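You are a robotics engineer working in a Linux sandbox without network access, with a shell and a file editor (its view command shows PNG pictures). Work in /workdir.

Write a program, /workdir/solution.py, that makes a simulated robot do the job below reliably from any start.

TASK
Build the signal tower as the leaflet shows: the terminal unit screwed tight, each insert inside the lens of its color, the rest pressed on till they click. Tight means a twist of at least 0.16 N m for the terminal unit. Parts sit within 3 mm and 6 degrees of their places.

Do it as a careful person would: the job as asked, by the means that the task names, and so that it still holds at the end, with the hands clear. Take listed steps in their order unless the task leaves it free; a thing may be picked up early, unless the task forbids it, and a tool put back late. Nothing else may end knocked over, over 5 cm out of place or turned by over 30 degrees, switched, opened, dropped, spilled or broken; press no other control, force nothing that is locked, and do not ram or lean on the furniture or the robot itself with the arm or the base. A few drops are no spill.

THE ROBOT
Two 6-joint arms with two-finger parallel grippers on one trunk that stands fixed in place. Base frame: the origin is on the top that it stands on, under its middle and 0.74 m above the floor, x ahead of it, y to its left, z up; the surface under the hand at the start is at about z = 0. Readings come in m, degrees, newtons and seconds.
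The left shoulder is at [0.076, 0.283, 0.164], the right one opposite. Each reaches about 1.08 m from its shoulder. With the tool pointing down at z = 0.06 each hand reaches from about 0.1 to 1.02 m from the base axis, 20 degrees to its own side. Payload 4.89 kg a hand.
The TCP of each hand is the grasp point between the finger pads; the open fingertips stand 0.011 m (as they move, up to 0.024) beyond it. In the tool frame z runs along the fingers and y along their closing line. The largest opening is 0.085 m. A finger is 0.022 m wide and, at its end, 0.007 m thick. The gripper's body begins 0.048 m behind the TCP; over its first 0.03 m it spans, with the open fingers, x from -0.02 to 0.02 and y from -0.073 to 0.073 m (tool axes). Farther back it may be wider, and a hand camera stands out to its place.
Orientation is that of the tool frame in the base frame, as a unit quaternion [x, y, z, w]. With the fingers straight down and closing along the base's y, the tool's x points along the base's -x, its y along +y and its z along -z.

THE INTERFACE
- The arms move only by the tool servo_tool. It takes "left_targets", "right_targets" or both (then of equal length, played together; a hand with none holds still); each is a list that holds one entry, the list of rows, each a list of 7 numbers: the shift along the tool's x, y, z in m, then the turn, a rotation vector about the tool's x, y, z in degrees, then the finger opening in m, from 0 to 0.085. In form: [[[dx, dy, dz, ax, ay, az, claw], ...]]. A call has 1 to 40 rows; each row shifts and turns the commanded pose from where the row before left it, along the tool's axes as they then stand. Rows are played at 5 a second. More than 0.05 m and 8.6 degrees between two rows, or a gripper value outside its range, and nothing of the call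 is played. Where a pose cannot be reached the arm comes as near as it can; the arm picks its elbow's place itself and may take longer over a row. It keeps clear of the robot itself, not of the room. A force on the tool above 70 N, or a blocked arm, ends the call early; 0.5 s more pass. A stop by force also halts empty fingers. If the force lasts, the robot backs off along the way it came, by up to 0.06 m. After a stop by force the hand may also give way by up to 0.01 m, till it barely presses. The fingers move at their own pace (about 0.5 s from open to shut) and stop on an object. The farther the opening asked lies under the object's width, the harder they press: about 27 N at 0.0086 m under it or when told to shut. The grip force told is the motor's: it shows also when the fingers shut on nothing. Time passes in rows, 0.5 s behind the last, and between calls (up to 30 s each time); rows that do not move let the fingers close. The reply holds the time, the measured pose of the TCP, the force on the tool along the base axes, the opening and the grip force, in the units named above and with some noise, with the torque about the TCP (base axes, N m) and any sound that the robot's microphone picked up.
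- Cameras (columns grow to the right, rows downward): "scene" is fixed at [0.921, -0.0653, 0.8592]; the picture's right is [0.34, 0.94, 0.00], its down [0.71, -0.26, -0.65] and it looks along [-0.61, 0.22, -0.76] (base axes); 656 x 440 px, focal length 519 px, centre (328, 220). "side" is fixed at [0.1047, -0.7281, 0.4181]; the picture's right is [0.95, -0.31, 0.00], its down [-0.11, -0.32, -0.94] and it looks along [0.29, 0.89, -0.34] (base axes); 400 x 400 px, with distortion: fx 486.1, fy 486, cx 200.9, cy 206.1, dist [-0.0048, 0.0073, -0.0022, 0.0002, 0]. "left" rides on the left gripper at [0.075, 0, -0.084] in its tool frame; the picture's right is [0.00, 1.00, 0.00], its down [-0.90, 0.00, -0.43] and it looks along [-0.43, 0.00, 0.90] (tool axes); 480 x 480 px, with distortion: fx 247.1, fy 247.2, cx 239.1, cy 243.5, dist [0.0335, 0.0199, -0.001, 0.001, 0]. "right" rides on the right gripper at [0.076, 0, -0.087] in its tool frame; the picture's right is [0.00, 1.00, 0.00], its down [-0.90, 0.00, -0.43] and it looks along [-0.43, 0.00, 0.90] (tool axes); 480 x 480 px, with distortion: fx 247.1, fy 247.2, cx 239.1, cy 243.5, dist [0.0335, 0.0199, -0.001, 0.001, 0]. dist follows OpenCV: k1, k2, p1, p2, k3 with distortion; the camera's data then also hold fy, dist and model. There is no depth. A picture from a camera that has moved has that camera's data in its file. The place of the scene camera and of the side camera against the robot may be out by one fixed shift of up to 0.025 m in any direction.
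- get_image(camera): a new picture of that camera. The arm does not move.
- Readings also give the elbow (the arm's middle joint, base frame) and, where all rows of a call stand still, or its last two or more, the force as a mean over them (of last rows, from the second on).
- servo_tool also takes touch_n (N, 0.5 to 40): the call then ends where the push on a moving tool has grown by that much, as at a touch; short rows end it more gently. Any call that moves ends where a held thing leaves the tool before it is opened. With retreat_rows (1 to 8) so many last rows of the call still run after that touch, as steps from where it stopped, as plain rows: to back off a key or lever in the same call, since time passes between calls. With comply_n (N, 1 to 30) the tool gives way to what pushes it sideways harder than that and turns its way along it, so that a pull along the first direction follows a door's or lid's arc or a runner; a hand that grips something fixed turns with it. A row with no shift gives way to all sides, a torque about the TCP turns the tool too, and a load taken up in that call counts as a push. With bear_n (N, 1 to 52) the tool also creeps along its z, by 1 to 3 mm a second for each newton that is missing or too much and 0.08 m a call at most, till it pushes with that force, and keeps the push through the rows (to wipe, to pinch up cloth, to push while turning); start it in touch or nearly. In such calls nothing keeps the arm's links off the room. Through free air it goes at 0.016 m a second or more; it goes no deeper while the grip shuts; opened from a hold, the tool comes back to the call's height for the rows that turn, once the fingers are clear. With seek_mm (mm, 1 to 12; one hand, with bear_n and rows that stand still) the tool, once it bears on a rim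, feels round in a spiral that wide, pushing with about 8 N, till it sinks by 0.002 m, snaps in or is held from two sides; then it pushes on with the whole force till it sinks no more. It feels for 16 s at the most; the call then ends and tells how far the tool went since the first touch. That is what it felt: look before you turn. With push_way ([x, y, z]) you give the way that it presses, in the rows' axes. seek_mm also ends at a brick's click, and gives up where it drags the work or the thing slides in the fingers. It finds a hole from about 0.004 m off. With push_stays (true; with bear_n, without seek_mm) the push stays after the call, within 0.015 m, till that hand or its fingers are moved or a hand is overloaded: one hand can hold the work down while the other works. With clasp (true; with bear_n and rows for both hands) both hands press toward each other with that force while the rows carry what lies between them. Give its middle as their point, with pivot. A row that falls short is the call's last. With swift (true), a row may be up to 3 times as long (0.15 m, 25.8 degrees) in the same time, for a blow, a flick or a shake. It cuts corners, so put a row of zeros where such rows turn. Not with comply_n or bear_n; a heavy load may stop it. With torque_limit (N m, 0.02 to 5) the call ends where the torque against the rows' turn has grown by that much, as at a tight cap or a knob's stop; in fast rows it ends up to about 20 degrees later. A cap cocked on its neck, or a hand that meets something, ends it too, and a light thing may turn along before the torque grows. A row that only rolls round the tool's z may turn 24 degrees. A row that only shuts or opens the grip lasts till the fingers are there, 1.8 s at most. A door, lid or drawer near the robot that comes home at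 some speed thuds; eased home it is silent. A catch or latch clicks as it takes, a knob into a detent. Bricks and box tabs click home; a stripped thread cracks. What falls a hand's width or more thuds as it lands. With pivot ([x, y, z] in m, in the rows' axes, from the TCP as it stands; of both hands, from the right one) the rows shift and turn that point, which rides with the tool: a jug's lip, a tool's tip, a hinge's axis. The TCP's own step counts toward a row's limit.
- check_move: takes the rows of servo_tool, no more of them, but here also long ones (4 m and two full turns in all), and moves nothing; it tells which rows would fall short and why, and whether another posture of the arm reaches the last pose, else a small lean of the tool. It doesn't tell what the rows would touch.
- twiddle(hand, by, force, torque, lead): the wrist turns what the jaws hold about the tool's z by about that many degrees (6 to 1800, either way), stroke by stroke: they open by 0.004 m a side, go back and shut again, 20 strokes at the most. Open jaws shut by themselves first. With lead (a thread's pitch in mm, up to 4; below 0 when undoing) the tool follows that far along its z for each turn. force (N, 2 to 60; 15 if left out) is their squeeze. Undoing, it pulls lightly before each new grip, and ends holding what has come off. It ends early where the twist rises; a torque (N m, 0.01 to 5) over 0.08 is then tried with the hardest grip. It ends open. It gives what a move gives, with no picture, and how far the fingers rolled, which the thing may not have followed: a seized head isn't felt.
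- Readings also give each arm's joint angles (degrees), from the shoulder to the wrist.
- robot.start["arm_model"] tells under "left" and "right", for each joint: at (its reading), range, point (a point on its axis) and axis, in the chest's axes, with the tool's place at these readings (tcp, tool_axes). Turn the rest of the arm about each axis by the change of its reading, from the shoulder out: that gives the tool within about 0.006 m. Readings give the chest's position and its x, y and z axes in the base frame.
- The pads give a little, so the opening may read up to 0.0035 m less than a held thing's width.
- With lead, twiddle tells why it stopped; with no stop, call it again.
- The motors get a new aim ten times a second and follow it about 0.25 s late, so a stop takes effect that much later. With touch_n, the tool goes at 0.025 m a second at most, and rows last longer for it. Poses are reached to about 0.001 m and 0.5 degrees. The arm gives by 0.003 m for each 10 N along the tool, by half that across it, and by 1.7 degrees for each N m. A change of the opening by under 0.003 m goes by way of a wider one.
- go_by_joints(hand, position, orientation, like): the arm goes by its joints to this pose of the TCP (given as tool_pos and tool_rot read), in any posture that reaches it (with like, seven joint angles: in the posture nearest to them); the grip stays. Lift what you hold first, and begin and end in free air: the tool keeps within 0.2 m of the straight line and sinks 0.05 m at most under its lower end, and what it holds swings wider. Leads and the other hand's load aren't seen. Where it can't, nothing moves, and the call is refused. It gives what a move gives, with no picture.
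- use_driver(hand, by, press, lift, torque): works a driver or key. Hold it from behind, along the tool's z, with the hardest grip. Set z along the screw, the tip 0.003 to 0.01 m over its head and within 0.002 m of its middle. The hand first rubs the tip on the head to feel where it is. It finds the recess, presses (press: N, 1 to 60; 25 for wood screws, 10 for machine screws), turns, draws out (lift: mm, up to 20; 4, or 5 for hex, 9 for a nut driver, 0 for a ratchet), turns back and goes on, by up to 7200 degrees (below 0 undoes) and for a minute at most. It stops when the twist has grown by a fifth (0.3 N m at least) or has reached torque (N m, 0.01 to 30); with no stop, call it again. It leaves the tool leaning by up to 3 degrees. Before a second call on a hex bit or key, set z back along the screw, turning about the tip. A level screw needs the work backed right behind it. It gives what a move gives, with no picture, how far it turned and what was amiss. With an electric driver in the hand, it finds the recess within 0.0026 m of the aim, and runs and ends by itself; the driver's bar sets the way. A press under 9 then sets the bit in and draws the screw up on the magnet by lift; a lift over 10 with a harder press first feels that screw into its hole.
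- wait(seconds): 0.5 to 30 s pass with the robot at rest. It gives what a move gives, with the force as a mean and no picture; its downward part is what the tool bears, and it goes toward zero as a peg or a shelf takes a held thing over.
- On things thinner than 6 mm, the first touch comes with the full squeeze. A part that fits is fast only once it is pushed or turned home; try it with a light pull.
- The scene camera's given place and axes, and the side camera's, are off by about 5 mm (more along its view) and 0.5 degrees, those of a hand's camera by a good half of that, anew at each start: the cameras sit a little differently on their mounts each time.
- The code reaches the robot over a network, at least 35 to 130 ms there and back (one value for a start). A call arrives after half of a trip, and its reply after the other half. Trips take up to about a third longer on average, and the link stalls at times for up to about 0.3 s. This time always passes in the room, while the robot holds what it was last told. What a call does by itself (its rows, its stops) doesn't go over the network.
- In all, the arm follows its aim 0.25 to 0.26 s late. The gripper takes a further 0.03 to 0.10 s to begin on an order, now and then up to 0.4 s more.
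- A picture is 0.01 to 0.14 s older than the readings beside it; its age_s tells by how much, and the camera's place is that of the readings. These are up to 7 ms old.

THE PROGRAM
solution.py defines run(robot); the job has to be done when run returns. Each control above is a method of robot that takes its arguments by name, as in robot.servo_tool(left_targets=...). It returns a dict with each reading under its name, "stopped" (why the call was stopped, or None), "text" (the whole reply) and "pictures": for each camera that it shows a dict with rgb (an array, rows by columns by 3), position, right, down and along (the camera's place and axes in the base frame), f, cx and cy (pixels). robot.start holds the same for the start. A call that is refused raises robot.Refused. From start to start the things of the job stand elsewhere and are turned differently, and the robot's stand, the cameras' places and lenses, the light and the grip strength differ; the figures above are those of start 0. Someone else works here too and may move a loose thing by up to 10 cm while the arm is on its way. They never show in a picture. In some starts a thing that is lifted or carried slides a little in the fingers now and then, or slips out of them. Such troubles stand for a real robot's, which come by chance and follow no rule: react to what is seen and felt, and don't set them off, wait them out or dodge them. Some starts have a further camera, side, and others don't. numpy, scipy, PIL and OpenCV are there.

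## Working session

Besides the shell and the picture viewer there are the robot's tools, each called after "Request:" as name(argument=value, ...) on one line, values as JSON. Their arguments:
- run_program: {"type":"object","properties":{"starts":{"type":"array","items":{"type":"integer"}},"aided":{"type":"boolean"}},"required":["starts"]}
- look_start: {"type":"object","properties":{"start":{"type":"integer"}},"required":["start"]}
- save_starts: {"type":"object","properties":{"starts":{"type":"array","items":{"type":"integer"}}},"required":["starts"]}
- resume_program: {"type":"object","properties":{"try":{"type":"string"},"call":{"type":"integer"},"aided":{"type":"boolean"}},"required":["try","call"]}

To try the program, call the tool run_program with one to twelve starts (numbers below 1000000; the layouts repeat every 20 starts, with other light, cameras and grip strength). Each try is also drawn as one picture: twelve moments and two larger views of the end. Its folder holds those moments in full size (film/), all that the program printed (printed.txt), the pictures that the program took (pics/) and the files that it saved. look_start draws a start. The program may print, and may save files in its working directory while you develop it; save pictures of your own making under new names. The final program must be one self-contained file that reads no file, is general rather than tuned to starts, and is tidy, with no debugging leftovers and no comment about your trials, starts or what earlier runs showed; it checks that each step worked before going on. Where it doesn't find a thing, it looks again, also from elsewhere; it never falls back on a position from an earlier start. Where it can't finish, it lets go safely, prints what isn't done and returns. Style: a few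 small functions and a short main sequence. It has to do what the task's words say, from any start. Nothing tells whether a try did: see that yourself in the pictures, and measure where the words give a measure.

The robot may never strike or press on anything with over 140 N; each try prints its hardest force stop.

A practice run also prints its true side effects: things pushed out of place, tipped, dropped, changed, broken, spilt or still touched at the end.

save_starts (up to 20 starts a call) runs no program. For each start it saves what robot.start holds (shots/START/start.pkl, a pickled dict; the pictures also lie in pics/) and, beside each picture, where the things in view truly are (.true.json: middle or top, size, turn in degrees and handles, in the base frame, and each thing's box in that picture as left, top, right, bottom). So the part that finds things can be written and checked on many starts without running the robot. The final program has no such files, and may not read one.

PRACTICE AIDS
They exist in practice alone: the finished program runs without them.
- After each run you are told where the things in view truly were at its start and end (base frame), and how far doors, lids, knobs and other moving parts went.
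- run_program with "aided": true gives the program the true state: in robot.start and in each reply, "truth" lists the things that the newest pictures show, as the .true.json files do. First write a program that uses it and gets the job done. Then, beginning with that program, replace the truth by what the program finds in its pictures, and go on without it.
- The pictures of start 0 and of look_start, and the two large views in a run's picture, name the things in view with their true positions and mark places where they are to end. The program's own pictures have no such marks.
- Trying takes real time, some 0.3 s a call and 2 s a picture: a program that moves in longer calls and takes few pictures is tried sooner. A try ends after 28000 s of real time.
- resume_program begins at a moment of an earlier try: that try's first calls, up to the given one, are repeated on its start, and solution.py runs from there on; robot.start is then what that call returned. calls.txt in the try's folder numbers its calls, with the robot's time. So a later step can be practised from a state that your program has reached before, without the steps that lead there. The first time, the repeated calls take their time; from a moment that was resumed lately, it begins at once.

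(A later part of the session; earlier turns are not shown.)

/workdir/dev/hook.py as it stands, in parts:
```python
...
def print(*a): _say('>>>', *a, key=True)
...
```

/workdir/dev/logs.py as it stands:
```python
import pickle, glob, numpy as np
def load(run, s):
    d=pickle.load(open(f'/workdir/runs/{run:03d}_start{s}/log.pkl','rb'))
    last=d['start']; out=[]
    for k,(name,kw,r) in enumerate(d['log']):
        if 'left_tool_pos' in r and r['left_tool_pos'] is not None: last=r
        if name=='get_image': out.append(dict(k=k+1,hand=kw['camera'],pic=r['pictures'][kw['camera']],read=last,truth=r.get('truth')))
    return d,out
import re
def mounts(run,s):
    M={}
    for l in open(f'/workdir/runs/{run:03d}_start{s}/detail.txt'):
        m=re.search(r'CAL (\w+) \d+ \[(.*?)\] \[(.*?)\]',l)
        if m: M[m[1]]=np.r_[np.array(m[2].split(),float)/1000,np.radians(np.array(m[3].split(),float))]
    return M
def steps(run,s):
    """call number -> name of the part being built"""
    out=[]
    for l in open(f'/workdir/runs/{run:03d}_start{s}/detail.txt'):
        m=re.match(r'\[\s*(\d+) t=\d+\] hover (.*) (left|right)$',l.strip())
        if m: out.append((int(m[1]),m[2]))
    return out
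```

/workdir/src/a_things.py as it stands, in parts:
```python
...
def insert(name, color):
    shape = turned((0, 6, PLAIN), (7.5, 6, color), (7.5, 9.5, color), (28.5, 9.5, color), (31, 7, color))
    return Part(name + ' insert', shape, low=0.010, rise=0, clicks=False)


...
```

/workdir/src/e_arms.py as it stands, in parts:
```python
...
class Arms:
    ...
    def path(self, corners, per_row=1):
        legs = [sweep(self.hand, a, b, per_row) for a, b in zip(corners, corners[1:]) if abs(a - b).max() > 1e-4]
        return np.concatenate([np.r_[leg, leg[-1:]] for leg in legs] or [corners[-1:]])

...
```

Request:
run_program(starts=[10,11,12,13,14,15,16,17,18,19,0,5], aided=true)

```text
start 10: the program ran to its end; ended at 629 s after 319 calls; force stops 0; side effects: none; picture: runs/019_start10/film.png
truly, at the start (base frame, m): led insert middle [0.334, -0.008, 0.016], turned 79.0 degrees; led insert middle [0.291, 0.091, 0.016], turned 95.0 degrees; led insert middle [0.461, 0.142, 0.016], turned 0.0 degrees; terminal unit middle [0.141, 0.283, 0.022], turned -176.0 degrees; lens module middle [0.266, -0.202, 0.026], turned -165.0 degrees; lens module middle [0.361, -0.208, 0.026], turned 91.0 degrees; lens module middle [0.355, 0.107, 0.026], turned -80.0 degrees; buzzer middle [0.109, -0.019, 0.019], turned -117.0 degrees; top cap middle [0.362, -0.094, 0.01], turned 165.0 degrees; leaflet middle [0.626, 0.151, 0.133], turned -87.0 degrees; lamp stand middle [0.33, 0.29, 0.006], turned -90.0 degrees
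truly, at the end (base frame, m): led insert middle [0.26, -0.001, 0.082], turned 80.0 degrees; led insert middle [0.261, 0.001, 0.126], turned 92.0 degrees; led insert middle [0.261, 0.002, 0.17], turned -1.0 degrees; terminal unit middle [0.26, 0.0, 0.052], turned -160.0 degrees; lens module middle [0.26, 0.0, 0.092], turned -137.0 degrees; lens module middle [0.261, 0.001, 0.136], turned 119.0 degrees; lens module middle [0.261, 0.002, 0.18], turned -81.0 degrees; buzzer middle [0.261, 0.003, 0.217], turned -133.0 degrees; top cap middle [0.262, 0.003, 0.239], turned -180.0 degrees
[213 t=439] >>> the red insert does not go into its place; trying again
[214 t=440] SETDOWN red insert right
[316 t=625] >>> The signal tower is built.
[319 t=629] cpu 71.9

start 11: the program ran to its end; ended at 756 s after 368 calls; force stops 0; side effects: none; picture: runs/019_start11/film.png
truly, at the start (base frame, m): led insert middle [0.382, -0.04, 0.016], turned -87.0 degrees; led insert middle [0.403, 0.213, 0.016], turned -25.0 degrees; led insert middle [0.366, 0.045, 0.016], turned -165.0 degrees; terminal unit middle [0.307, 0.112, 0.022], turned 178.0 degrees; lens module middle [0.334, -0.11, 0.026], turned -150.0 degrees; lens module middle [0.264, -0.436, 0.026], turned 179.0 degrees; lens module middle [0.262, -0.304, 0.026], turned -73.0 degrees; buzzer middle [0.235, 0.317, 0.019], turned -145.0 degrees; top cap middle [0.531, -0.199, 0.01], turned 114.0 degrees; leaflet middle [0.595, 0.191, 0.133], turned -92.0 degrees; lamp stand middle [0.33, 0.29, 0.006], turned -90.0 degrees
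truly, at the end (base frame, m): led insert middle [0.26, 0.0, 0.082], turned -72.0 degrees; led insert middle [0.26, 0.0, 0.126], turned -33.0 degrees; led insert middle [0.261, 0.001, 0.17], turned -158.0 degrees; terminal unit middle [0.26, 0.0, 0.052], turned 136.0 degrees; lens module middle [0.26, 0.0, 0.092], turned -138.0 degrees; lens module middle [0.26, 0.001, 0.136], turned -93.0 degrees; lens module middle [0.261, 0.001, 0.18], turned -60.0 degrees; buzzer middle [0.261, 0.001, 0.217], turned 155.0 degrees; top cap middle [0.261, 0.001, 0.239], turned 145.0 degrees
[165 t=377] >>> the amber insert does not go into its place; trying again
[166 t=378] SETDOWN amber insert right
[237 t=511] >>> the red insert does not go into its place; trying again
[238 t=512] SETDOWN red insert right
[275 t=584] >>> the red lens is not where it was; trying again
[279 t=590] >>> the red lens is not where it was; trying again
[311 t=643] >>> the left arm fell short; trying again
[365 t=752] >>> The signal tower is built.
[368 t=756] cpu 87.5

start 12: the program ran to its end; ended at 1080 s after 507 calls; force stops 0; side effects: none; picture: runs/019_start12/film.png
truly, at the start (base frame, m): led insert middle [0.345, 0.033, 0.016], turned 29.0 degrees; led insert middle [0.253, 0.236, 0.016], turned 71.0 degrees; led insert middle [0.303, 0.176, 0.024], turned -164.0 degrees; terminal unit middle [0.456, 0.32, 0.022], turned -36.0 degrees; lens module middle [0.193, 0.152, 0.026], turned -56.0 degrees; lens module middle [0.582, 0.002, 0.026], turned 146.0 degrees; lens module middle [0.528, 0.124, 0.026], turned 105.0 degrees; buzzer middle [0.243, 0.364, 0.019], turned 1.0 degrees; top cap middle [0.345, -0.235, 0.01], turned -16.0 degrees; leaflet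 middle [0.632, 0.416, 0.133], turned -83.0 degrees; lamp stand middle [0.38, 0.44, 0.006], turned -90.0 degrees
truly, at the end (base frame, m): led insert middle [0.345, 0.033, 0.016], turned 29.0 degrees; led insert middle [0.253, 0.236, 0.016], turned 71.0 degrees; led insert middle [0.303, 0.176, 0.024], turned -164.0 degrees; terminal unit middle [0.456, 0.32, 0.022], turned -36.0 degrees; lens module middle [0.193, 0.152, 0.026], turned -56.0 degrees; lens module middle [0.582, 0.002, 0.026], turned 146.0 degrees; lens module middle [0.528, 0.124, 0.026], turned 105.0 degrees; buzzer middle [0.243, 0.364, 0.019], turned 1.0 degrees; top cap middle [0.345, -0.235, 0.01], turned -16.0 degrees
[ 70 t=98] SEARCH  right
[114 t=212] >>> not found: red insert; trying again
[115 t=226] SEARCH  left
[159 t=310] >>> not found: red insert; trying again
[160 t=323] SEARCH  right
[204 t=408] >>> not found: red insert; trying again
[205 t=423] SEARCH  left
[249 t=510] >>> not found: red insert; trying again
[250 t=522] SEARCH  right
[294 t=605] >>> not found: red insert; trying again
[295 t=618] SEARCH  left
[339 t=704] >>> not found: red insert; trying again
[340 t=717] SEARCH  right
[378 t=794] >>> not found: red insert; trying again
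[379 t=805] SEARCH  left
[423 t=887] >>> not found: red insert; trying again
[424 t=899] SEARCH  right
[462 t=973] >>> not found: red insert; trying again
[463 t=986] SEARCH  left
[504 t=1066] >>> not found: red insert; trying again
[504 t=1066] >>> Stopped: the terminal unit could not be fitted. Not fitted: terminal unit, green insert, green lens, amber insert, amber lens, red insert, red lens, buzz
[507 t=1080] cpu 372.5

start 13: the program ran to its end; ended at 656 s after 325 calls; force stops 0; side effects: none; picture: runs/019_start13/film.png
truly, at the start (base frame, m): led insert middle [0.274, 0.158, 0.016], turned 100.0 degrees; led insert middle [0.313, 0.178, 0.016], turned 68.0 degrees; led insert middle [0.294, 0.31, 0.016], turned -124.0 degrees; terminal unit middle [0.142, 0.14, 0.022], turned -137.0 degrees; lens module middle [0.035, -0.155, 0.026], turned 135.0 degrees; lens module middle [0.027, -0.247, 0.026], turned 84.0 degrees; lens module middle [0.248, 0.045, 0.026], turned 152.0 degrees; buzzer middle [0.099, 0.248, 0.019], turned -49.0 degrees; top cap middle [0.241, -0.209, 0.01], turned -127.0 degrees; leaflet middle [0.484, 0.281, 0.133], turned -93.0 degrees; lamp stand middle [0.23, 0.29, 0.006], turned -90.0 degrees
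truly, at the end (base frame, m): led insert middle [0.16, 0.0, 0.082], turned 101.0 degrees; led insert middle [0.16, 0.0, 0.126], turned 65.0 degrees; led insert middle [0.16, 0.0, 0.17], turned -109.0 degrees; terminal unit middle [0.16, 0.0, 0.052], turned -120.0 degrees; lens module middle [0.16, 0.0, 0.092], turned 134.0 degrees; lens module middle [0.16, 0.0, 0.136], turned 98.0 degrees; lens module middle [0.16, 0.0, 0.18], turned 171.0 degrees; buzzer middle [0.16, 0.0, 0.217], turned -65.0 degrees; top cap middle [0.16, 0.0, 0.238], turned -82.0 degrees
[215 t=477] >>> the red insert does not go into its place; trying again
[216 t=478] SETDOWN red insert right
[249 t=526] >>> the red lens is not where it was; trying again
[322 t=652] >>> The signal tower is built.
[325 t=656] cpu 81.2

start 14: the program ran to its end; ended at 933 s after 494 calls; force stops 0; side effects: none; picture: runs/019_start14/film.png
truly, at the start (base frame, m): led insert middle [0.212, -0.027, 0.016], turned 50.0 degrees; led insert middle [0.32, 0.212, 0.016], turned 94.0 degrees; led insert middle [0.482, 0.264, 0.016], turned -19.0 degrees; terminal unit middle [0.397, 0.154, 0.022], turned 145.0 degrees; lens module middle [0.276, -0.361, 0.026], turned 49.0 degrees; lens module middle [0.406, -0.089, 0.026], turned 175.0 degrees; lens module middle [0.399, -0.32, 0.026], turned 36.0 degrees; buzzer middle [0.227, 0.154, 0.019], turned -79.0 degrees; top cap middle [0.241, -0.242, 0.01], turned -116.0 degrees; leaflet middle [0.645, 0.233, 0.133], turned -86.0 degrees; lamp stand middle [0.38, 0.34, 0.006], turned -90.0 degrees
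truly, at the end (base frame, m): led insert middle [0.31, 0.05, 0.082], turned 50.0 degrees; led insert middle [0.31, 0.05, 0.126], turned 60.0 degrees; led insert middle [0.31, 0.05, 0.17], turned -38.0 degrees; terminal unit middle [0.31, 0.05, 0.052], turned -165.0 degrees; lens module middle [0.31, 0.05, 0.092], turned 82.0 degrees; lens module middle [0.31, 0.05, 0.136], turned 170.0 degrees; lens module middle [0.31, 0.05, 0.18], turned -113.0 degrees; buzzer middle [0.31, 0.05, 0.217], turned -80.0 degrees; top cap middle [0.31, 0.05, 0.238], turned -90.0 degrees; lamp stand middle [0.38, 0.34, 0.006], turned -90.0 degrees; leaflet middle [0.645, 0.233, 0.133], turned -86.0 degrees
[ 84 t=147] >>> the terminal unit slipped out of the fingers; trying again
[ 85 t=148] SEARCH  right
[240 t=500] >>> the red insert does not go into its place; trying again
[241 t=502] SETDOWN red insert left
[257 t=523] >>> the red insert slipped out of the fingers; trying again
[259 t=525] >>> the left arm was stopped: stopped in row 2 (left hand): the held thing left the tool; the commanded pose is now the measured one; trying again
[260 t=526] SEARCH  left
[304 t=594] >>> the red lens slipped out of the fingers; trying again
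[305 t=595] SEARCH  left
[319 t=614] >>> the red lens is not between the fingers; trying again
[328 t=624] >>> the red lens is not between the fingers; trying again
[339 t=637] SETDOWN red lens left
[343 t=648] >>> the red lens slipped out of the fingers; trying again
[344 t=650] SEARCH  left
[412 t=771] >>> the top cap does not go into its place; trying again
[413 t=772] SETDOWN top cap left
[436 t=822] >>> the top cap does not go into its place; trying again
[437 t=824] SETDOWN top cap left
[460 t=874] >>> the top cap does not go into its place; trying again
[461 t=875] SETDOWN top cap left
[491 t=929] >>> The signal tower is built.
[494 t=933] cpu 110.4

start 15: the program ran to its end; ended at 751 s after 375 calls; force stops 0; side effects: none; picture: runs/019_start15/film.png
truly, at the start (base frame, m): led insert middle [0.434, 0.219, 0.016], turned 152.0 degrees; led insert middle [0.404, 0.548, 0.016], turned -100.0 degrees; led insert middle [0.192, 0.224, 0.016], turned 52.0 degrees; terminal unit middle [0.466, 0.093, 0.022], turned 79.0 degrees; lens module middle [0.481, -0.196, 0.026], turned 28.0 degrees; lens module middle [0.184, -0.149, 0.026], turned 80.0 degrees; lens module middle [0.232, -0.006, 0.026], turned -117.0 degrees; buzzer middle [0.181, 0.36, 0.019], turned 117.0 degrees; top cap middle [0.516, -0.092, 0.01], turned -119.0 degrees; leaflet middle [0.568, 0.497, 0.133], turned -85.0 degrees; lamp stand middle [0.38, 0.44, 0.006], turned -90.0 degrees
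truly, at the end (base frame, m): led insert middle [0.31, 0.15, 0.082], turned 152.0 degrees; led insert middle [0.31, 0.149, 0.126], turned -158.0 degrees; led insert middle [0.309, 0.149, 0.17], turned 36.0 degrees; terminal unit middle [0.31, 0.15, 0.052], turned 135.0 degrees; lens module middle [0.31, 0.15, 0.092], turned 54.0 degrees; lens module middle [0.31, 0.149, 0.136], turned 123.0 degrees; lens module middle [0.309, 0.149, 0.18], turned -118.0 degrees; buzzer middle [0.309, 0.148, 0.217], turned 42.0 degrees; top cap middle [0.309, 0.148, 0.239], turned -105.0 degrees; lamp stand middle [0.38, 0.44, 0.006], turned -90.0 degrees; leaflet middle [0.568, 0.497, 0.133], turned -85.0 degrees
[ 83 t=142] >>> the terminal unit slipped out of the fingers; trying again
[ 84 t=143] SEARCH  right
[159 t=333] >>> the green lens slipped out of the fingers; trying again
[160 t=334] SEARCH  right
[264 t=549] >>> the red insert does not go into its place; trying again
[265 t=550] SETDOWN red insert right
[372 t=748] >>> The signal tower is built.
[375 t=751] cpu 89.5

start 16: the program ran to its end; ended at 716 s after 344 calls; force stops 0; side effects: none; picture: runs/019_start16/film.png
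truly, at the start (base frame, m): led insert middle [0.35, -0.153, 0.016], turned -143.0 degrees; led insert middle [0.277, 0.017, 0.016], turned 143.0 degrees; led insert middle [0.34, 0.323, 0.016], turned -60.0 degrees; terminal unit middle [0.264, 0.327, 0.022], turned 39.0 degrees; lens module middle [0.269, -0.532, 0.026], turned 134.0 degrees; lens module middle [0.209, -0.257, 0.026], turned -176.0 degrees; lens module middle [0.4, -0.269, 0.026], turned 168.0 degrees; buzzer middle [0.212, 0.195, 0.019], turned 69.0 degrees; top cap middle [0.224, -0.371, 0.01], turned -176.0 degrees; leaflet middle [0.516, 0.162, 0.133], turned -89.0 degrees; lamp stand middle [0.33, 0.19, 0.006], turned -90.0 degrees
truly, at the end (base frame, m): led insert middle [0.26, -0.1, 0.082], turned -141.0 degrees; led insert middle [0.261, -0.1, 0.126], turned 127.0 degrees; led insert middle [0.261, -0.1, 0.17], turned -119.0 degrees; terminal unit middle [0.26, -0.1, 0.052], turned -5.0 degrees; lens module middle [0.26, -0.1, 0.092], turned -124.0 degrees; lens module middle [0.26, -0.1, 0.136], turned -163.0 degrees; lens module middle [0.26, -0.1, 0.18], turned 169.0 degrees; buzzer middle [0.26, -0.1, 0.217], turned 41.0 degrees; top cap middle [0.26, -0.1, 0.238], turned -164.0 degrees; leaflet middle [0.516, 0.162, 0.133], turned -89.0 degrees; lamp stand middle [0.33, 0.19, 0.006], turned -90.0 degrees
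[213 t=490] >>> the red insert does not go into its place; trying again
[214 t=491] SETDOWN red insert left
[316 t=675] >>> the top cap is not home; trying again
[341 t=711] >>> The signal tower is built.
[344 t=716] cpu 77.2

start 17: the program ran to its end; ended at 624 s after 319 calls; force stops 0; side effects: none; picture: runs/019_start17/film.png
truly, at the start (base frame, m): led insert middle [0.317, 0.262, 0.016], turned 77.0 degrees; led insert middle [0.228, 0.255, 0.016], turned -42.0 degrees; led insert middle [0.476, 0.147, 0.016], turned -68.0 degrees; terminal unit middle [0.473, 0.292, 0.022], turned -175.0 degrees; lens module middle [0.267, -0.166, 0.026], turned -28.0 degrees; lens module middle [0.441, -0.081, 0.026], turned 68.0 degrees; lens module middle [0.156, -0.008, 0.026], turned -93.0 degrees; buzzer middle [0.408, 0.041, 0.019], turned 58.0 degrees; top cap middle [0.509, -0.213, 0.01], turned -81.0 degrees; leaflet middle [0.652, 0.291, 0.133], turned -94.0 degrees; lamp stand middle [0.38, 0.34, 0.006], turned -90.0 degrees
truly, at the end (base frame, m): led insert middle [0.31, 0.049, 0.082], turned 63.0 degrees; led insert middle [0.311, 0.05, 0.126], turned -57.0 degrees; led insert middle [0.31, 0.051, 0.17], turned -70.0 degrees; terminal unit middle [0.31, 0.05, 0.052], turned 142.0 degrees; lens module middle [0.31, 0.05, 0.092], turned -14.0 degrees; lens module middle [0.31, 0.05, 0.136], turned 80.0 degrees; lens module middle [0.31, 0.051, 0.18], turned -109.0 degrees; buzzer middle [0.311, 0.051, 0.217], turned 72.0 degrees; top cap middle [0.311, 0.051, 0.239], turned -37.0 degrees
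[213 t=444] >>> the red insert does not go into its place; trying again
[214 t=445] SETDOWN red insert right
[316 t=621] >>> The signal tower is built.
[319 t=624] cpu 75.4

start 18: the program ran to its end; ended at 715 s after 329 calls; force stops 0; side effects: none; picture: runs/019_start18/film.png
truly, at the start (base frame, m): led insert middle [0.274, 0.322, 0.016], turned -108.0 degrees; led insert middle [0.179, 0.211, 0.016], turned -40.0 degrees; led insert middle [0.373, -0.098, 0.016], turned -160.0 degrees; terminal unit middle [0.108, -0.007, 0.022], turned 175.0 degrees; lens module middle [0.158, -0.248, 0.026], turned -62.0 degrees; lens module middle [0.288, -0.566, 0.026], turned -84.0 degrees; lens module middle [0.264, -0.284, 0.026], turned -29.0 degrees; buzzer middle [0.34, -0.018, 0.019], turned 128.0 degrees; top cap middle [0.408, -0.357, 0.01], turned -130.0 degrees; leaflet middle [0.516, 0.061, 0.133], turned -90.0 degrees; lamp stand middle [0.33, 0.19, 0.006], turned -90.0 degrees
truly, at the end (base frame, m): led insert middle [0.26, -0.099, 0.082], turned -137.0 degrees; led insert middle [0.262, -0.1, 0.17], turned -144.0 degrees; terminal unit middle [0.26, -0.1, 0.052], turned 133.0 degrees; lens module middle [0.26, -0.1, 0.092], turned -49.0 degrees; lens module middle [0.261, -0.1, 0.136], turned 19.0 degrees; lens module middle [0.262, -0.1, 0.18], turned -14.0 degrees; buzzer middle [0.262, -0.1, 0.217], turned 113.0 degrees; top cap middle [0.263, -0.1, 0.239], turned -81.0 degrees
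[217 t=497] >>> the red insert does not go into its place; trying again
[218 t=498] SETDOWN red insert right
[326 t=712] >>> The signal tower is built.
[329 t=715] cpu 77.3

start 19: the program ran to its end; ended at 702 s after 358 calls; force stops 0; side effects: none; picture: runs/019_start19/film.png
truly, at the start (base frame, m): led insert middle [0.409, 0.064, 0.016], turned 73.0 degrees; led insert middle [0.256, 0.302, 0.016], turned 131.0 degrees; led insert middle [0.467, 0.252, 0.016], turned 23.0 degrees; terminal unit middle [0.385, -0.055, 0.022], turned 161.0 degrees; lens module middle [0.294, -0.091, 0.026], turned -40.0 degrees; lens module middle [0.332, 0.169, 0.026], turned 156.0 degrees; lens module middle [0.15, -0.31, 0.026], turned 119.0 degrees; buzzer middle [0.174, 0.219, 0.019], turned 20.0 degrees; top cap middle [0.37, -0.223, 0.01], turned 87.0 degrees; leaflet middle [0.67, 0.189, 0.133], turned -94.0 degrees; lamp stand middle [0.38, 0.34, 0.006], turned -90.0 degrees
truly, at the end (base frame, m): led insert middle [0.31, 0.05, 0.082], turned 74.0 degrees; led insert middle [0.311, 0.051, 0.126], turned 114.0 degrees; led insert middle [0.311, 0.051, 0.17], turned 22.0 degrees; terminal unit middle [0.31, 0.05, 0.052], turned 133.0 degrees; lens module middle [0.31, 0.05, 0.092], turned -28.0 degrees; lens module middle [0.311, 0.051, 0.136], turned 153.0 degrees; lens module middle [0.311, 0.051, 0.18], turned 177.0 degrees; buzzer middle [0.312, 0.051, 0.217], turned 5.0 degrees; top cap middle [0.312, 0.051, 0.239], turned 129.0 degrees
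[213 t=447] >>> the red insert does not go into its place; trying again
[214 t=448] SETDOWN red insert right
[302 t=599] >>> the top cap is not between the fingers; trying again
[306 t=602] >>> the top cap is not where it was; trying again
[324 t=643] >>> the top cap does not go into its place; trying again
[325 t=645] SETDOWN top cap right
[355 t=698] >>> The signal tower is built.
[358 t=702] cpu 75.4

start 0: the program ran to its end; ended at 648 s after 331 calls; force stops 0; side effects: none; picture: runs/019_start0/film.png
truly, at the start (base frame, m): led insert middle [0.435, 0.139, 0.016], turned 86.0 degrees; led insert middle [0.392, 0.283, 0.016], turned -23.0 degrees; led insert middle [0.345, 0.268, 0.016], turned -13.0 degrees; terminal unit middle [0.137, 0.122, 0.022], turned -35.0 degrees; lens module middle [0.434, -0.265, 0.026], turned -169.0 degrees; lens module middle [0.338, -0.165, 0.026], turned 75.0 degrees; lens module middle [0.412, 0.212, 0.026], turned 38.0 degrees; buzzer middle [0.265, 0.322, 0.019], turned -108.0 degrees; top cap middle [0.323, 0.027, 0.01], turned -7.0 degrees; leaflet middle [0.569, 0.498, 0.133], turned -78.0 degrees; lamp stand middle [0.38, 0.44, 0.006], turned -90.0 degrees
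truly, at the end (base frame, m): led insert middle [0.31, 0.15, 0.082], turned 101.0 degrees; led insert middle [0.31, 0.15, 0.126], turned -22.0 degrees; led insert middle [0.31, 0.15, 0.17], turned -14.0 degrees; terminal unit middle [0.31, 0.15, 0.052], turned -18.0 degrees; lens module middle [0.31, 0.15, 0.092], turned -125.0 degrees; lens module middle [0.31, 0.15, 0.136], turned 103.0 degrees; lens module middle [0.31, 0.15, 0.18], turned 39.0 degrees; buzzer middle [0.31, 0.15, 0.217], turned -122.0 degrees; top cap middle [0.31, 0.15, 0.238], turned -11.0 degrees
[212 t=449] >>> the red insert does not go into its place; trying again
[213 t=451] SETDOWN red insert right
[299 t=602] >>> the top cap is not between the fingers; trying again
[303 t=605] >>> the top cap is not where it was; trying again
[328 t=643] >>> The signal tower is built.
[331 t=648] cpu 78.8

start 5: the program ran to its end; ended at 725 s after 341 calls; force stops 0; side effects: none; picture: runs/019_start5/film.png
truly, at the start (base frame, m): led insert middle [0.229, 0.103, 0.016], turned 45.0 degrees; led insert middle [0.191, 0.339, 0.016], turned -136.0 degrees; led insert middle [0.224, 0.419, 0.016], turned 34.0 degrees; terminal unit middle [0.154, 0.215, 0.022], turned -113.0 degrees; lens module middle [0.356, -0.31, 0.026], turned -148.0 degrees; lens module middle [0.057, -0.097, 0.026], turned 153.0 degrees; lens module middle [0.284, -0.146, 0.026], turned -70.0 degrees; buzzer middle [0.111, 0.032, 0.019], turned 76.0 degrees; top cap middle [0.136, -0.31, 0.01], turned -107.0 degrees; leaflet middle [0.539, 0.169, 0.133], turned -81.0 degrees
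truly, at the end (base frame, m): led insert middle [0.21, 0.0, 0.082], turned 45.0 degrees; led insert middle [0.21, 0.0, 0.126], turned 147.0 degrees; led insert middle [0.21, 0.0, 0.17], turned -65.0 degrees; terminal unit middle [0.21, 0.0, 0.052], turned -97.0 degrees; lens module middle [0.21, 0.0, 0.092], turned -90.0 degrees; lens module middle [0.21, 0.0, 0.136], turned 136.0 degrees; lens module middle [0.21, 0.0, 0.18], turned -42.0 degrees; buzzer middle [0.21, 0.0, 0.217], turned 90.0 degrees; top cap middle [0.21, 0.0, 0.238], turned -32.0 degrees
[223 t=490] >>> the red insert does not go into its place; trying again
[224 t=491] SETDOWN red insert left
[338 t=720] >>> The signal tower is built.
[341 t=725] cpu 76.0
```

```bash
cd /workdir && for s in 10 11 17 0 5 19; do echo == $s; grep -B3 -A1 "does not go" runs/019_start$s/detail.txt | cut -c1-330; done
```

```text
== 10
[204 t=409]   fine pick red insert [461.0, 141.7, 15.5] err [-0.0, -0.3, -0.5] moved [-0.0, 0.0, 0.0, 0.0, 0.0] q 0.79
[212 t=422] servo_tool {'touch_n': 6} [260.4, 0.5, 188.9] F [-1.1, 0.0, 0.6] w 0.019 ['stopped in row 18 (right hand): TOUCH']
[213 t=439] servo_tool {'bear_n': 7, 'seek_mm': 6} [259.6, -5.1, 190.1] F [2.0, 3.2, 6.4] w 0.019 ['the right tool went since the first touch: [-0.0009, -0.0058, 0.0015]']
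[213 t=439] >>> the red insert does not go into its place; trying again
[214 t=440] SETDOWN red insert right
== 11
[156 t=347]   fine pick amber insert [403.4, 213.1, 15.5] err [0.4, 0.1, -0.5] moved [-0.2, 0.3, 0.0, 0.0, 0.0] q 0.81
[164 t=360] servo_tool {'touch_n': 6} [260.7, 0.8, 144.4] F [0.3, 1.6, 0.3] w 0.0188 ['stopped in row 18 (right hand): TOUCH']
[165 t=377] servo_tool {'bear_n': 7, 'seek_mm': 6} [261.9, 0.1, 144.3] F [-4.3, 3.2, 7.2] w 0.0188 ['the right tool went since the first touch: [0.0011, -0.0006, 0.0]']
[165 t=377] >>> the amber insert does not go into its place; trying again
[166 t=378] SETDOWN amber insert right
--
[228 t=480]   fine pick red insert [366.7, 46.1, 15.5] err [0.7, 1.1, -0.5] moved [0.0, 0.2, 0.0, 0.0, 0.0] q 0.81
[236 t=493] servo_tool {'touch_n': 6} [260.2, -0.3, 188.4] F [-0.5, 0.6, 0.2] w 0.0186 ['stopped in row 18 (right hand): TOUCH']
[237 t=511] servo_tool {'bear_n': 7, 'seek_mm': 6} [266.0, -1.3, 189.8] F [-4.0, 3.1, 5.8] w 0.0186 ['the right tool went since the first touch: [0.0058, -0.0011, 0.0014]']
[237 t=511] >>> the red insert does not go into its place; trying again
[238 t=512] SETDOWN red insert right
== 17
[204 t=414]   fine pick red insert [476.3, 147.1, 15.5] err [0.3, 0.1, -0.5] moved [-0.1, -0.1, 0.0, 0.0, 0.0] q 0.83
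[212 t=427] servo_tool {'touch_n': 6} [309.7, 49.3, 188.2] F [-0.1, 0.2, 1.5] w 0.0187 ['stopped in row 18 (right hand): TOUCH']
[213 t=444] servo_tool {'bear_n': 7, 'seek_mm': 6} [307.8, 43.6, 189.9] F [2.3, 2.5, 8.4] w 0.0187 ['the right tool went since the first touch: [-0.0018, -0.0055, 0.0017]']
[213 t=444] >>> the red insert does not go into its place; trying again
[214 t=445] SETDOWN red insert right
== 0
[203 t=418]   fine pick red insert [343.8, 268.2, 15.5] err [-1.2, 0.2, -0.5] moved [0.1, 0.1, 0.0, 0.0, 0.0] q 0.78
[211 t=432] servo_tool {'touch_n': 6} [309.1, 149.9, 188.5] F [0.3, 0.9, 0.1] w 0.0187 ['stopped in row 19 (right hand): TOUCH']
[212 t=449] servo_tool {'bear_n': 7, 'seek_mm': 6} [315.1, 148.9, 190.3] F [-1.4, 2.3, 5.8] w 0.0187 ['the right tool went since the first touch: [0.006, -0.0009, 0.0017]']
[212 t=449] >>> the red insert does not go into its place; trying again
[213 t=451] SETDOWN red insert right
== 5
[221 t=468] servo_tool {} [213.8, -7.3, 220.5] F [0.0, -0.2, -0.7] w 0.019 ['head pan, tilt: [0.2, 69.2]']
[222 t=472] servo_tool {'touch_n': 6} [212.2, -8.2, 192.2] F [-0.5, 0.3, 0.4] w 0.019 ['head pan, tilt: [0.2, 69.2]', 'stopped in row 17 (left hand): TOUCH']
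[223 t=490] servo_tool {'bear_n': 7, 'seek_mm': 6} [217.7, -9.5, 193.3] F [-3.7, 2.0, 7.5] w 0.019 ['the left tool went since the first touch: [0.0056, -0.0011, 0.0013]', 'head pan, tilt: [0.2, 69.2]']
[223 t=490] >>> the red insert does not go into its place; trying again
[224 t=491] servo_tool {} [218.5, -10.4, 264.5] F [0.3, 0.2, -0.8] w 0.019 ['head pan, tilt: [0.2, 69.2]']
== 19
[204 t=417]   fine pick red insert [467.0, 252.0, 15.5] err [-0.0, -0.0, -0.5] moved [-0.4, -0.0, 0.0, 0.0, 0.0] q 0.83
[212 t=430] servo_tool {'touch_n': 6} [309.5, 49.3, 188.3] F [0.7, 0.2, -0.1] w 0.0187 ['stopped in row 18 (right hand): TOUCH']
[213 t=447] servo_tool {'bear_n': 7, 'seek_mm': 6} [315.4, 49.3, 189.6] F [-3.7, 2.2, 7.8] w 0.0187 ['the right tool went since the first touch: [0.0058, -0.0002, 0.0014]']
[213 t=447] >>> the red insert does not go into its place; trying again
[214 t=448] SETDOWN red insert right
--
[315 t=612]   fine pick top cap [423.0, -140.2, 10.0] err [-1.0, -0.2, 0.0] moved [-0.0, 0.1, 0.0, 0.0, 0.0] q 0.83
[323 t=626] servo_tool {'touch_n': 6} [309.7, 50.0, 253.0] F [0.6, 0.3, 1.0] w 0.0536 ['stopped in row 18 (right hand): TOUCH']
[324 t=643] servo_tool {'bear_n': 17, 'seek_mm': 6} [315.7, 48.6, 253.2] F [-1.9, 0.2, 6.4] w 0.0536 ['the right tool went since the first touch: [0.0061, -0.0016, 0.0003]']
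[324 t=643] >>> the top cap does not go into its place; trying again
[325 t=645] SETDOWN top cap right
```

```bash
cd /workdir && grep -v "fine\|hover\|find\|'touch_n': 5" runs/019_start10/detail.txt | cut -c1-260; python3 - <<'E'
import sys; sys.path.insert(0,'dev')
from logs import *
d,P=load(19,10)
for t in d['log'][-1][2]['truth']: print(t)
E
```

```text
[ 38 t=47] CAL left 10 [3.8 0.8 0.5] [-0.28  0.21 -0.24] [260.42  -0.18  22.    -0.09   0.  ]
[ 71 t=99] CAL right 10 [-0.6 -0.9  2.5] [-0.23  0.    0.05] [259.74   0.11  22.    -0.08   0.  ]
[ 71 t=99] === BUILD terminal unit  right
[ 87 t=152] servo_tool {'touch_n': 6} [260.1, -3.6, 66.2] F [0.2, -0.2, 1.6] w 0.0536 ['stopped in row 14 (right hand): TOUCH']
[ 88 t=156] servo_tool {'bear_n': 7, 'seek_mm': 6} [260.1, -3.6, 66.2] F [-0.1, 1.5, 0.7] w 0.0536 ['the right tool went since the first touch: [0.0, 0.0, 0.0]', 'stopped in row 2 (right hand): it sank and bears again, or is held from two sides']
[ 91 t=187] twiddle {'hand': 'right', 'by': 540, 'force': 15, 'torque': 0.25, 'lead': 2.0} [260.3, 0.7, 62.3] F [0.4, -0.1, 0.4] w 0.0671 ['fingers rolled: 540.0', 'strokes: 4']
[ 92 t=230] twiddle {'hand': 'right', 'by': 540, 'force': 15, 'torque': 0.25, 'lead': 2.0} [259.7, 0.4, 59.9] F [0.0, 0.1, 0.5] w 0.0678 ['fingers rolled: 494.0', 'strokes: 5', 'stopped: the twist at the wrist rose to the torque asked for']
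[ 94 t=236] top terminal unit  right
[ 99 t=244] servo_tool {'touch_n': 7} [260.4, 0.3, 97.1] F [-0.2, -1.0, 1.5] w 0.0001 ['stopped in row 13 (right hand): TOUCH']
[100 t=245] === BUILD green insert  right
[116 t=269] servo_tool {'touch_n': 6} [259.7, 0.2, 100.9] F [0.9, 0.6, 0.0] w 0.0184 ['stopped in row 17 (right hand): TOUCH']
[117 t=274] servo_tool {'bear_n': 7, 'seek_mm': 6} [259.4, -1.0, 100.7] F [0.0, 1.5, -0.1] w 0.0184 ['the right tool went since the first touch: [-0.0003, -0.0014, 0.0002]', 'stopped in row 2 (right hand): it sank and bears again, or is held from two sides']
[118 t=275] top green insert  right
[123 t=282] servo_tool {'touch_n': 7} [260.2, 0.3, 120.9] F [-0.7, -0.2, 0.9] w 0.0 ['stopped in row 13 (right hand): TOUCH']
[124 t=284] === BUILD green lens  right
[140 t=306] servo_tool {'touch_n': 6} [259.7, -0.7, 107.0] F [-0.1, -0.4, -0.8] w 0.0542 ['stopped in row 15 (right hand): TOUCH']
[141 t=312] servo_tool {'bear_n': 17, 'seek_mm': 6} [259.5, -0.5, 102.7] F [0.1, -1.7, -0.1] w 0.0542 ['the right tool went since the first touch: [0.0, -0.0001, -0.0038]', 'heard: snap', 'stopped in row 2 (right hand): it sank and bears again, or is held from
[142 t=314] top green lens  right
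[147 t=321] servo_tool {'touch_n': 17} [259.5, -0.6, 141.0] F [0.3, -0.4, 1.6] w 0.0002 ['stopped in row 14 (right hand): TOUCH']
[148 t=322] === BUILD amber insert  right
[164 t=345] servo_tool {'touch_n': 6} [259.6, 0.0, 144.3] F [0.3, -0.3, 0.7] w 0.0188 ['stopped in row 17 (right hand): TOUCH']
[165 t=351] servo_tool {'bear_n': 7, 'seek_mm': 6} [261.6, 0.4, 145.0] F [-0.2, -0.2, 2.4] w 0.0188 ['the right tool went since the first touch: [0.002, 0.0005, 0.0007]', 'stopped in row 2 (right hand): it sank and bears again, or is held from two sides']
[166 t=352] top amber insert  right
[171 t=360] servo_tool {'touch_n': 7} [260.1, 0.4, 165.7] F [-0.7, 0.4, 0.8] w 0.0 ['stopped in row 12 (right hand): TOUCH']
[172 t=361] === BUILD amber lens  right
[188 t=383] servo_tool {'touch_n': 6} [260.1, 0.1, 151.0] F [0.1, -0.1, -3.5] w 0.0532 ['stopped in row 16 (right hand): TOUCH']
[189 t=388] servo_tool {'bear_n': 17, 'seek_mm': 6} [259.4, -1.7, 148.3] F [-0.4, 1.4, -1.7] w 0.0532 ['the right tool went since the first touch: [-0.0008, -0.002, -0.0025]', 'stopped in row 2 (right hand): it sank and bears again, or is held from two sides']
[190 t=389] top amber lens  right
[195 t=398] servo_tool {'touch_n': 17} [260.6, 0.6, 184.9] F [-0.3, 1.2, 1.3] w 0.0 ['heard: snap', 'stopped in row 15 (right hand): TOUCH']
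[196 t=399] === BUILD red insert  right
[212 t=422] servo_tool {'touch_n': 6} [260.4, 0.5, 188.9] F [-1.1, 0.0, 0.6] w 0.019 ['stopped in row 18 (right hand): TOUCH']
[213 t=439] servo_tool {'bear_n': 7, 'seek_mm': 6} [259.6, -5.1, 190.1] F [2.0, 3.2, 6.4] w 0.019 ['the right tool went since the first touch: [-0.0009, -0.0058, 0.0015]']
[213 t=439] >>> the red insert does not go into its place; trying again
[214 t=440] SETDOWN red insert right
[218 t=448] servo_tool {'touch_n': 3} [196.0, -182.1, 34.6] F [-0.8, 0.3, 0.4] w 0.019 ['stopped in row 16 (right hand): TOUCH']
[236 t=470] servo_tool {'touch_n': 6} [259.6, -0.1, 195.6] F [-0.1, -0.1, -0.1] w 0.0189 ['stopped in row 14 (right hand): TOUCH']
[237 t=473] servo_tool {'bear_n': 7, 'seek_mm': 6} [259.9, -0.6, 187.3] F [0.1, -0.2, 0.3] w 0.0189 ['the right tool went since the first touch: [0.0001, -0.0008, -0.0081]', 'stopped in row 2 (right hand): it sank and bears again, or is held from two sides']
[238 t=474] top red insert  right
[243 t=482] servo_tool {'touch_n': 7} [260.1, 1.0, 208.9] F [-0.6, -0.3, 1.6] w 0.0 ['stopped in row 12 (right hand): TOUCH']
[244 t=483] === BUILD red lens  right
[260 t=504] servo_tool {'touch_n': 6} [259.6, -0.3, 194.6] F [0.7, 0.3, -0.6] w 0.0539 ['stopped in row 16 (right hand): TOUCH']
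[261 t=512] servo_tool {'bear_n': 17, 'seek_mm': 6} [260.6, -2.0, 190.2] F [-0.3, 1.3, 0.2] w 0.0539 ['the right tool went since the first touch: [0.0013, -0.0017, -0.004]', 'heard: snap', 'stopped in row 2 (right hand): it sank and bears again, or is held fro
[262 t=514] top red lens  right
[267 t=522] servo_tool {'touch_n': 17} [259.9, 0.4, 229.1] F [0.2, -0.5, 0.7] w 0.0001 ['stopped in row 14 (right hand): TOUCH']
[268 t=523] === BUILD buzzer  right
[284 t=547] servo_tool {'touch_n': 6} [261.5, -3.8, 225.8] F [1.3, -1.4, -0.5] w 0.0537 ['heard: snap', 'stopped in row 17 (right hand): TOUCH']
[285 t=564] servo_tool {'bear_n': 17, 'seek_mm': 6} [267.5, -4.6, 226.3] F [-6.1, 0.7, 6.9] w 0.0537 ['the right tool went since the first touch: [0.006, -0.0011, 0.0005]']
[286 t=565] top buzzer  right
[291 t=573] servo_tool {'touch_n': 17} [259.6, 1.4, 260.0] F [0.3, 0.2, 1.1] w 0.0001 ['stopped in row 14 (right hand): TOUCH']
[292 t=575] === BUILD top cap  right
[308 t=598] servo_tool {'touch_n': 6} [260.4, -0.1, 258.7] F [-0.1, 0.9, -0.2] w 0.0532 ['stopped in row 15 (right hand): TOUCH']
[309 t=615] servo_tool {'bear_n': 17, 'seek_mm': 6} [261.6, 3.4, 252.4] F [-1.0, -1.1, 2.1] w 0.0532 ['the right tool went since the first touch: [0.0026, 0.0039, -0.0006]', 'heard: snap', 'stopped in row 2 (right hand): it sank and bears again, or is held fro
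[310 t=616] top top cap  right
[315 t=624] servo_tool {'touch_n': 17} [260.0, -0.4, 272.7] F [-0.2, 0.7, 1.3] w 0.0 ['stopped in row 15 (right hand): TOUCH']
[316 t=625] >>> The signal tower is built.
[319 t=629] cpu 71.9
{'name': 'led insert', 'centre': [0.26, -0.001, 0.082], 'size': [0.019, 0.019, 0.031], 'yaw': 80.0, 'tilt': 0, 'foot_top_z': [0.066, 0.097]}
{'name': 'led insert', 'centre': [0.261, 0.001, 0.126], 'size': [0.019, 0.019, 0.031], 'yaw': 92.0, 'tilt': 1, 'foot_top_z': [0.11, 0.142]}
{'name': 'led insert', 'centre': [0.261, 0.002, 0.17], 'size': [0.019, 0.019, 0.031], 'yaw': -1.0, 'tilt': 1, 'foot_top_z': [0.154, 0.186]}
{'name': 'terminal unit', 'centre': [0.26, 0.0, 0.052], 'size': [0.054, 0.054, 0.043], 'yaw': -160.0, 'tilt': 0, 'foot_top_z': [0.03, 0.073]}
{'name': 'lens module', 'centre': [0.26, 0.0, 0.092], 'size': [0.054, 0.054, 0.051], 'yaw': -137.0, 'tilt': 1, 'foot_top_z': [0.066, 0.118]}
{'name': 'lens module', 'centre': [0.261, 0.001, 0.136], 'size': [0.054, 0.054, 0.051], 'yaw': 119.0, 'tilt': 1, 'foot_top_z': [0.11, 0.162]}
{'name': 'lens module', 'centre': [0.261, 0.002, 0.18], 'size': [0.054, 0.054, 0.051], 'yaw': -81.0, 'tilt': 1, 'foot_top_z': [0.154, 0.206]}
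{'name': 'buzzer', 'centre': [0.261, 0.003, 0.217], 'size': [0.054, 0.054, 0.037], 'yaw': -133.0, 'tilt': 1, 'foot_top_z': [0.198, 0.236]}
{'name': 'top cap', 'centre': [0.262, 0.003, 0.239], 'size': [0.054, 0.054, 0.02], 'yaw': -180.0, 'tilt': 1, 'foot_top_z': [0.228, 0.25]}
```

```bash
cd /workdir && cat > dev/tower.py <<'E'
import sys; sys.path.insert(0,'/workdir/dev')
from logs import *
def stack(r,axis):
    ts=[t for t in r.get('truth') or [] if np.hypot(*(np.array(t['centre'][:2])-axis))<0.02 and 'insert' not in t['name'] and t['centre'][2]<0.26]
    return sorted(ts,key=lambda t:t['centre'][2])
def axis_of(d):
    for name,kw,r in d['log'][::-1]:
        for t in r.get('truth') or []:
            if t['name']=='terminal unit': return np.round(np.array(t['centre'][:2])*100)/100
def fmt(ts,axis): return ' '.join('(%d,%d,%d|%d)'%(*np.round((np.array(t['centre'])-[*axis,0])*1000),t['tilt']) for t in ts)
if __name__=='__main__':
    run=int(sys.argv[1])
    if sys.argv[2]=='end':
        for f in sorted(glob.glob(f'/workdir/runs/{run:03d}_start*')):
            s=int(f.split('start')[-1]); d,P=load(run,s); a=axis_of(d)
            print(s,fmt(stack(d['log'][-1][2],a),a))
    else:
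        d,P=load(run,int(sys.argv[2])); a=axis_of(d); last=None
        for k,(name,kw,r) in enumerate(d['log']):
            if name=='check_move': continue
            f=fmt(stack(r,a),a)
            if f!=last and f: print(k+1,name[:5],{x:y for x,y in kw.items() if 'targ' not in x and x!='push_way'},f,r.get('heard') or '')
            last=f
E
python3 dev/tower.py 15 end; echo; python3 dev/tower.py 19 end; python3 dev/tower.py 19 10
```

```text
0 (0,0,52|0) (0,0,92|0) (0,0,136|0) (0,0,180|0) (0,0,217|0) (0,0,238|0)
1 (0,0,52|0) (0,0,92|0) (0,0,136|0) (0,0,180|0) (0,0,217|0) (0,0,238|0)
2 (0,0,52|0) (0,0,92|0) (0,0,136|0) (0,0,180|0) (0,0,217|0) (1,0,238|0)
3 (0,0,52|0) (0,0,92|0) (0,0,136|0) (0,0,180|0) (0,0,217|0) (1,0,238|0)
4 (0,0,52|0) (0,0,92|0) (0,0,136|0) (0,0,180|0) (0,0,217|0) (0,0,238|0)
5 (0,0,52|0) (0,0,92|0) (0,0,136|0) (0,1,180|0) (0,1,217|0) (0,1,238|0)
6 (0,0,52|0) (0,0,92|0) (0,0,136|0) (0,0,180|0) (0,0,217|0) (0,0,238|0)
7 (0,0,52|0) (0,0,92|0) (0,0,136|0) (0,0,180|0) (0,0,217|0) (0,0,238|0)
8 (0,0,52|0) (0,0,92|0) (0,0,136|0) (0,0,180|0) (0,0,217|0) (0,0,238|0)
9 (0,0,52|0) (0,0,92|0) (0,0,136|0) (0,0,180|0) (0,0,217|0) (0,0,238|0)

0 (0,0,52|0) (0,0,92|0) (0,0,136|0) (0,0,180|0) (0,0,217|0) (0,0,238|0)
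10 (0,0,52|0) (0,0,92|1) (1,1,136|1) (1,2,180|1) (1,3,217|1) (2,3,239|1)
11 (0,0,52|0) (0,0,92|1) (0,1,136|1) (1,1,180|1) (1,1,217|1) (1,1,239|1)
12 (-4,0,22|0)
13 (0,0,52|0) (0,0,92|0) (0,0,136|0) (0,0,180|0) (0,0,217|0) (0,0,238|0)
14 (0,0,52|0) (0,0,92|0) (0,0,136|0) (0,0,180|0) (0,0,217|0) (0,0,238|0)
15 (0,0,52|0) (0,0,92|1) (0,-1,136|1) (-1,-1,180|1) (-1,-2,217|1) (-1,-2,239|1)
16 (0,0,52|0) (0,0,92|0) (0,0,136|0) (0,0,180|0) (0,0,217|0) (0,0,238|0)
17 (0,0,52|0) (0,0,92|0) (0,0,136|0) (0,1,180|1) (1,1,217|1) (1,1,239|1)
18 (0,0,52|0) (0,0,92|1) (1,0,136|1) (2,0,180|1) (2,0,217|1) (3,0,239|1)
19 (0,0,52|0) (0,0,92|1) (1,1,136|1) (1,1,180|1) (2,1,217|1) (2,1,239|1)
5 (0,0,52|0) (0,0,92|0) (0,0,136|0) (0,0,180|0) (0,0,217|0) (0,0,238|0)
83 servo {} (-2,1,127|0) 
84 servo {} (1,1,90|1) 
85 servo {} (0,1,81|0) 
87 servo {'touch_n': 6} (0,0,58|0) 
91 twidd {'hand': 'right', 'by': 540, 'force': 15, 'torque': 0.25, 'lead': 2.0} (0,0,55|0) 
92 twidd {'hand': 'right', 'by': 540, 'force': 15, 'torque': 0.25, 'lead': 2.0} (0,0,52|0) 
136 servo {} (0,0,52|0) (-1,0,167|0) 
137 servo {} (0,0,52|0) (0,0,130|0) 
138 servo {} (0,0,52|0) (1,1,121|0) 
139 servo {} (0,0,52|0) (0,1,121|0) 
140 servo {'touch_n': 6} (0,0,52|0) (0,0,96|1) 
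141 servo {'bear_n': 17, 'seek_mm': 6} (0,0,52|0) (0,0,92|1) snap
147 servo {'touch_n': 17} (0,0,52|0) (0,0,92|0) 
165 servo {'bear_n': 7, 'seek_mm': 6} (0,0,52|0) (1,0,92|2) 
171 servo {'touch_n': 7} (0,0,52|0) (1,0,92|1) 
184 servo {} (0,0,52|0) (1,0,92|1) (1,1,211|0) 
185 servo {} (0,0,52|0) (1,0,92|1) (1,-1,173|0) 
186 servo {} (0,0,52|0) (1,0,92|1) (-1,0,166|0) 
187 servo {} (0,0,52|0) (1,0,92|1) (0,0,166|1) 
188 servo {'touch_n': 6} (0,0,52|0) (0,0,92|1) (0,1,140|0) 
189 servo {'bear_n': 17, 'seek_mm': 6} (0,0,52|0) (0,0,92|0) (0,-1,138|2) 
195 servo {'touch_n': 17} (0,0,52|0) (0,0,92|0) (0,0,136|0) snap
213 servo {'bear_n': 7, 'seek_mm': 6} (0,0,52|0) (0,-1,93|3) (-1,-4,137|3) 
236 servo {'touch_n': 6} (0,0,52|0) (0,-1,93|3) (-1,-3,137|3) 
237 servo {'bear_n': 7, 'seek_mm': 6} (0,0,52|0) (0,0,92|0) (0,0,136|0) 
256 servo {} (0,0,52|0) (0,0,92|0) (0,0,136|0) (-2,1,255|0) 
257 servo {} (0,0,52|0) (0,0,92|0) (0,0,136|0) (0,0,218|0) 
258 servo {} (0,0,52|0) (0,0,92|0) (0,0,136|0) (0,1,210|0) 
259 servo {} (0,0,52|0) (0,0,92|0) (0,0,136|0) (-1,0,210|0) 
260 servo {'touch_n': 6} (0,0,52|0) (0,0,92|0) (0,0,136|0) (0,0,184|0) 
261 servo {'bear_n': 17, 'seek_mm': 6} (0,0,52|0) (0,0,92|1) (0,-1,136|1) (1,-1,180|1) snap
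267 servo {'touch_n': 17} (0,0,52|0) (0,0,92|0) (0,0,136|0) (0,0,180|0) 
281 servo {} (0,0,52|0) (0,0,92|0) (0,0,136|0) (0,0,180|0) (-1,1,254|0) 
282 servo {} (0,0,52|0) (0,0,92|0) (0,0,136|0) (0,0,180|0) (0,0,247|0) 
283 servo {} (0,0,52|0) (0,0,92|0) (0,0,136|0) (0,0,180|0) (-1,1,246|0) 
284 servo {'touch_n': 6} (0,0,52|0) (0,0,92|0) (0,0,136|0) (-1,0,180|0) (-1,0,217|0) snap
285 servo {'bear_n': 17, 'seek_mm': 6} (0,0,52|0) (1,0,92|2) (3,0,136|2) (4,-1,180|2) (5,-1,218|2) 
286 servo {} (0,0,52|0) (1,0,92|2) (2,0,136|2) (4,-1,181|2) (5,-1,218|2) 
291 servo {'touch_n': 17} (0,0,52|0) (1,0,92|2) (2,0,136|2) (3,0,180|2) (4,0,217|2) 
308 servo {'touch_n': 6} (0,0,52|0) (0,0,92|1) (1,0,136|1) (1,0,180|1) (2,0,217|1) (1,1,245|0) 
309 servo {'bear_n': 17, 'seek_mm': 6} (0,0,52|0) (0,0,92|1) (1,1,136|1) (1,2,180|2) (2,3,217|2) (2,4,239|2) snap
310 servo {} (0,0,52|0) (0,0,92|1) (1,1,136|1) (1,2,180|1) (2,3,217|1) (2,4,239|1) 
315 servo {'touch_n': 17} (0,0,52|0) (0,0,92|1) (1,1,136|1) (1,2,180|1) (2,3,217|1) (2,3,239|1) 
316 servo {} (0,0,52|0) (0,0,92|1) (1,1,136|1) (1,2,180|1) (1,3,217|1) (2,3,239|1) 
```

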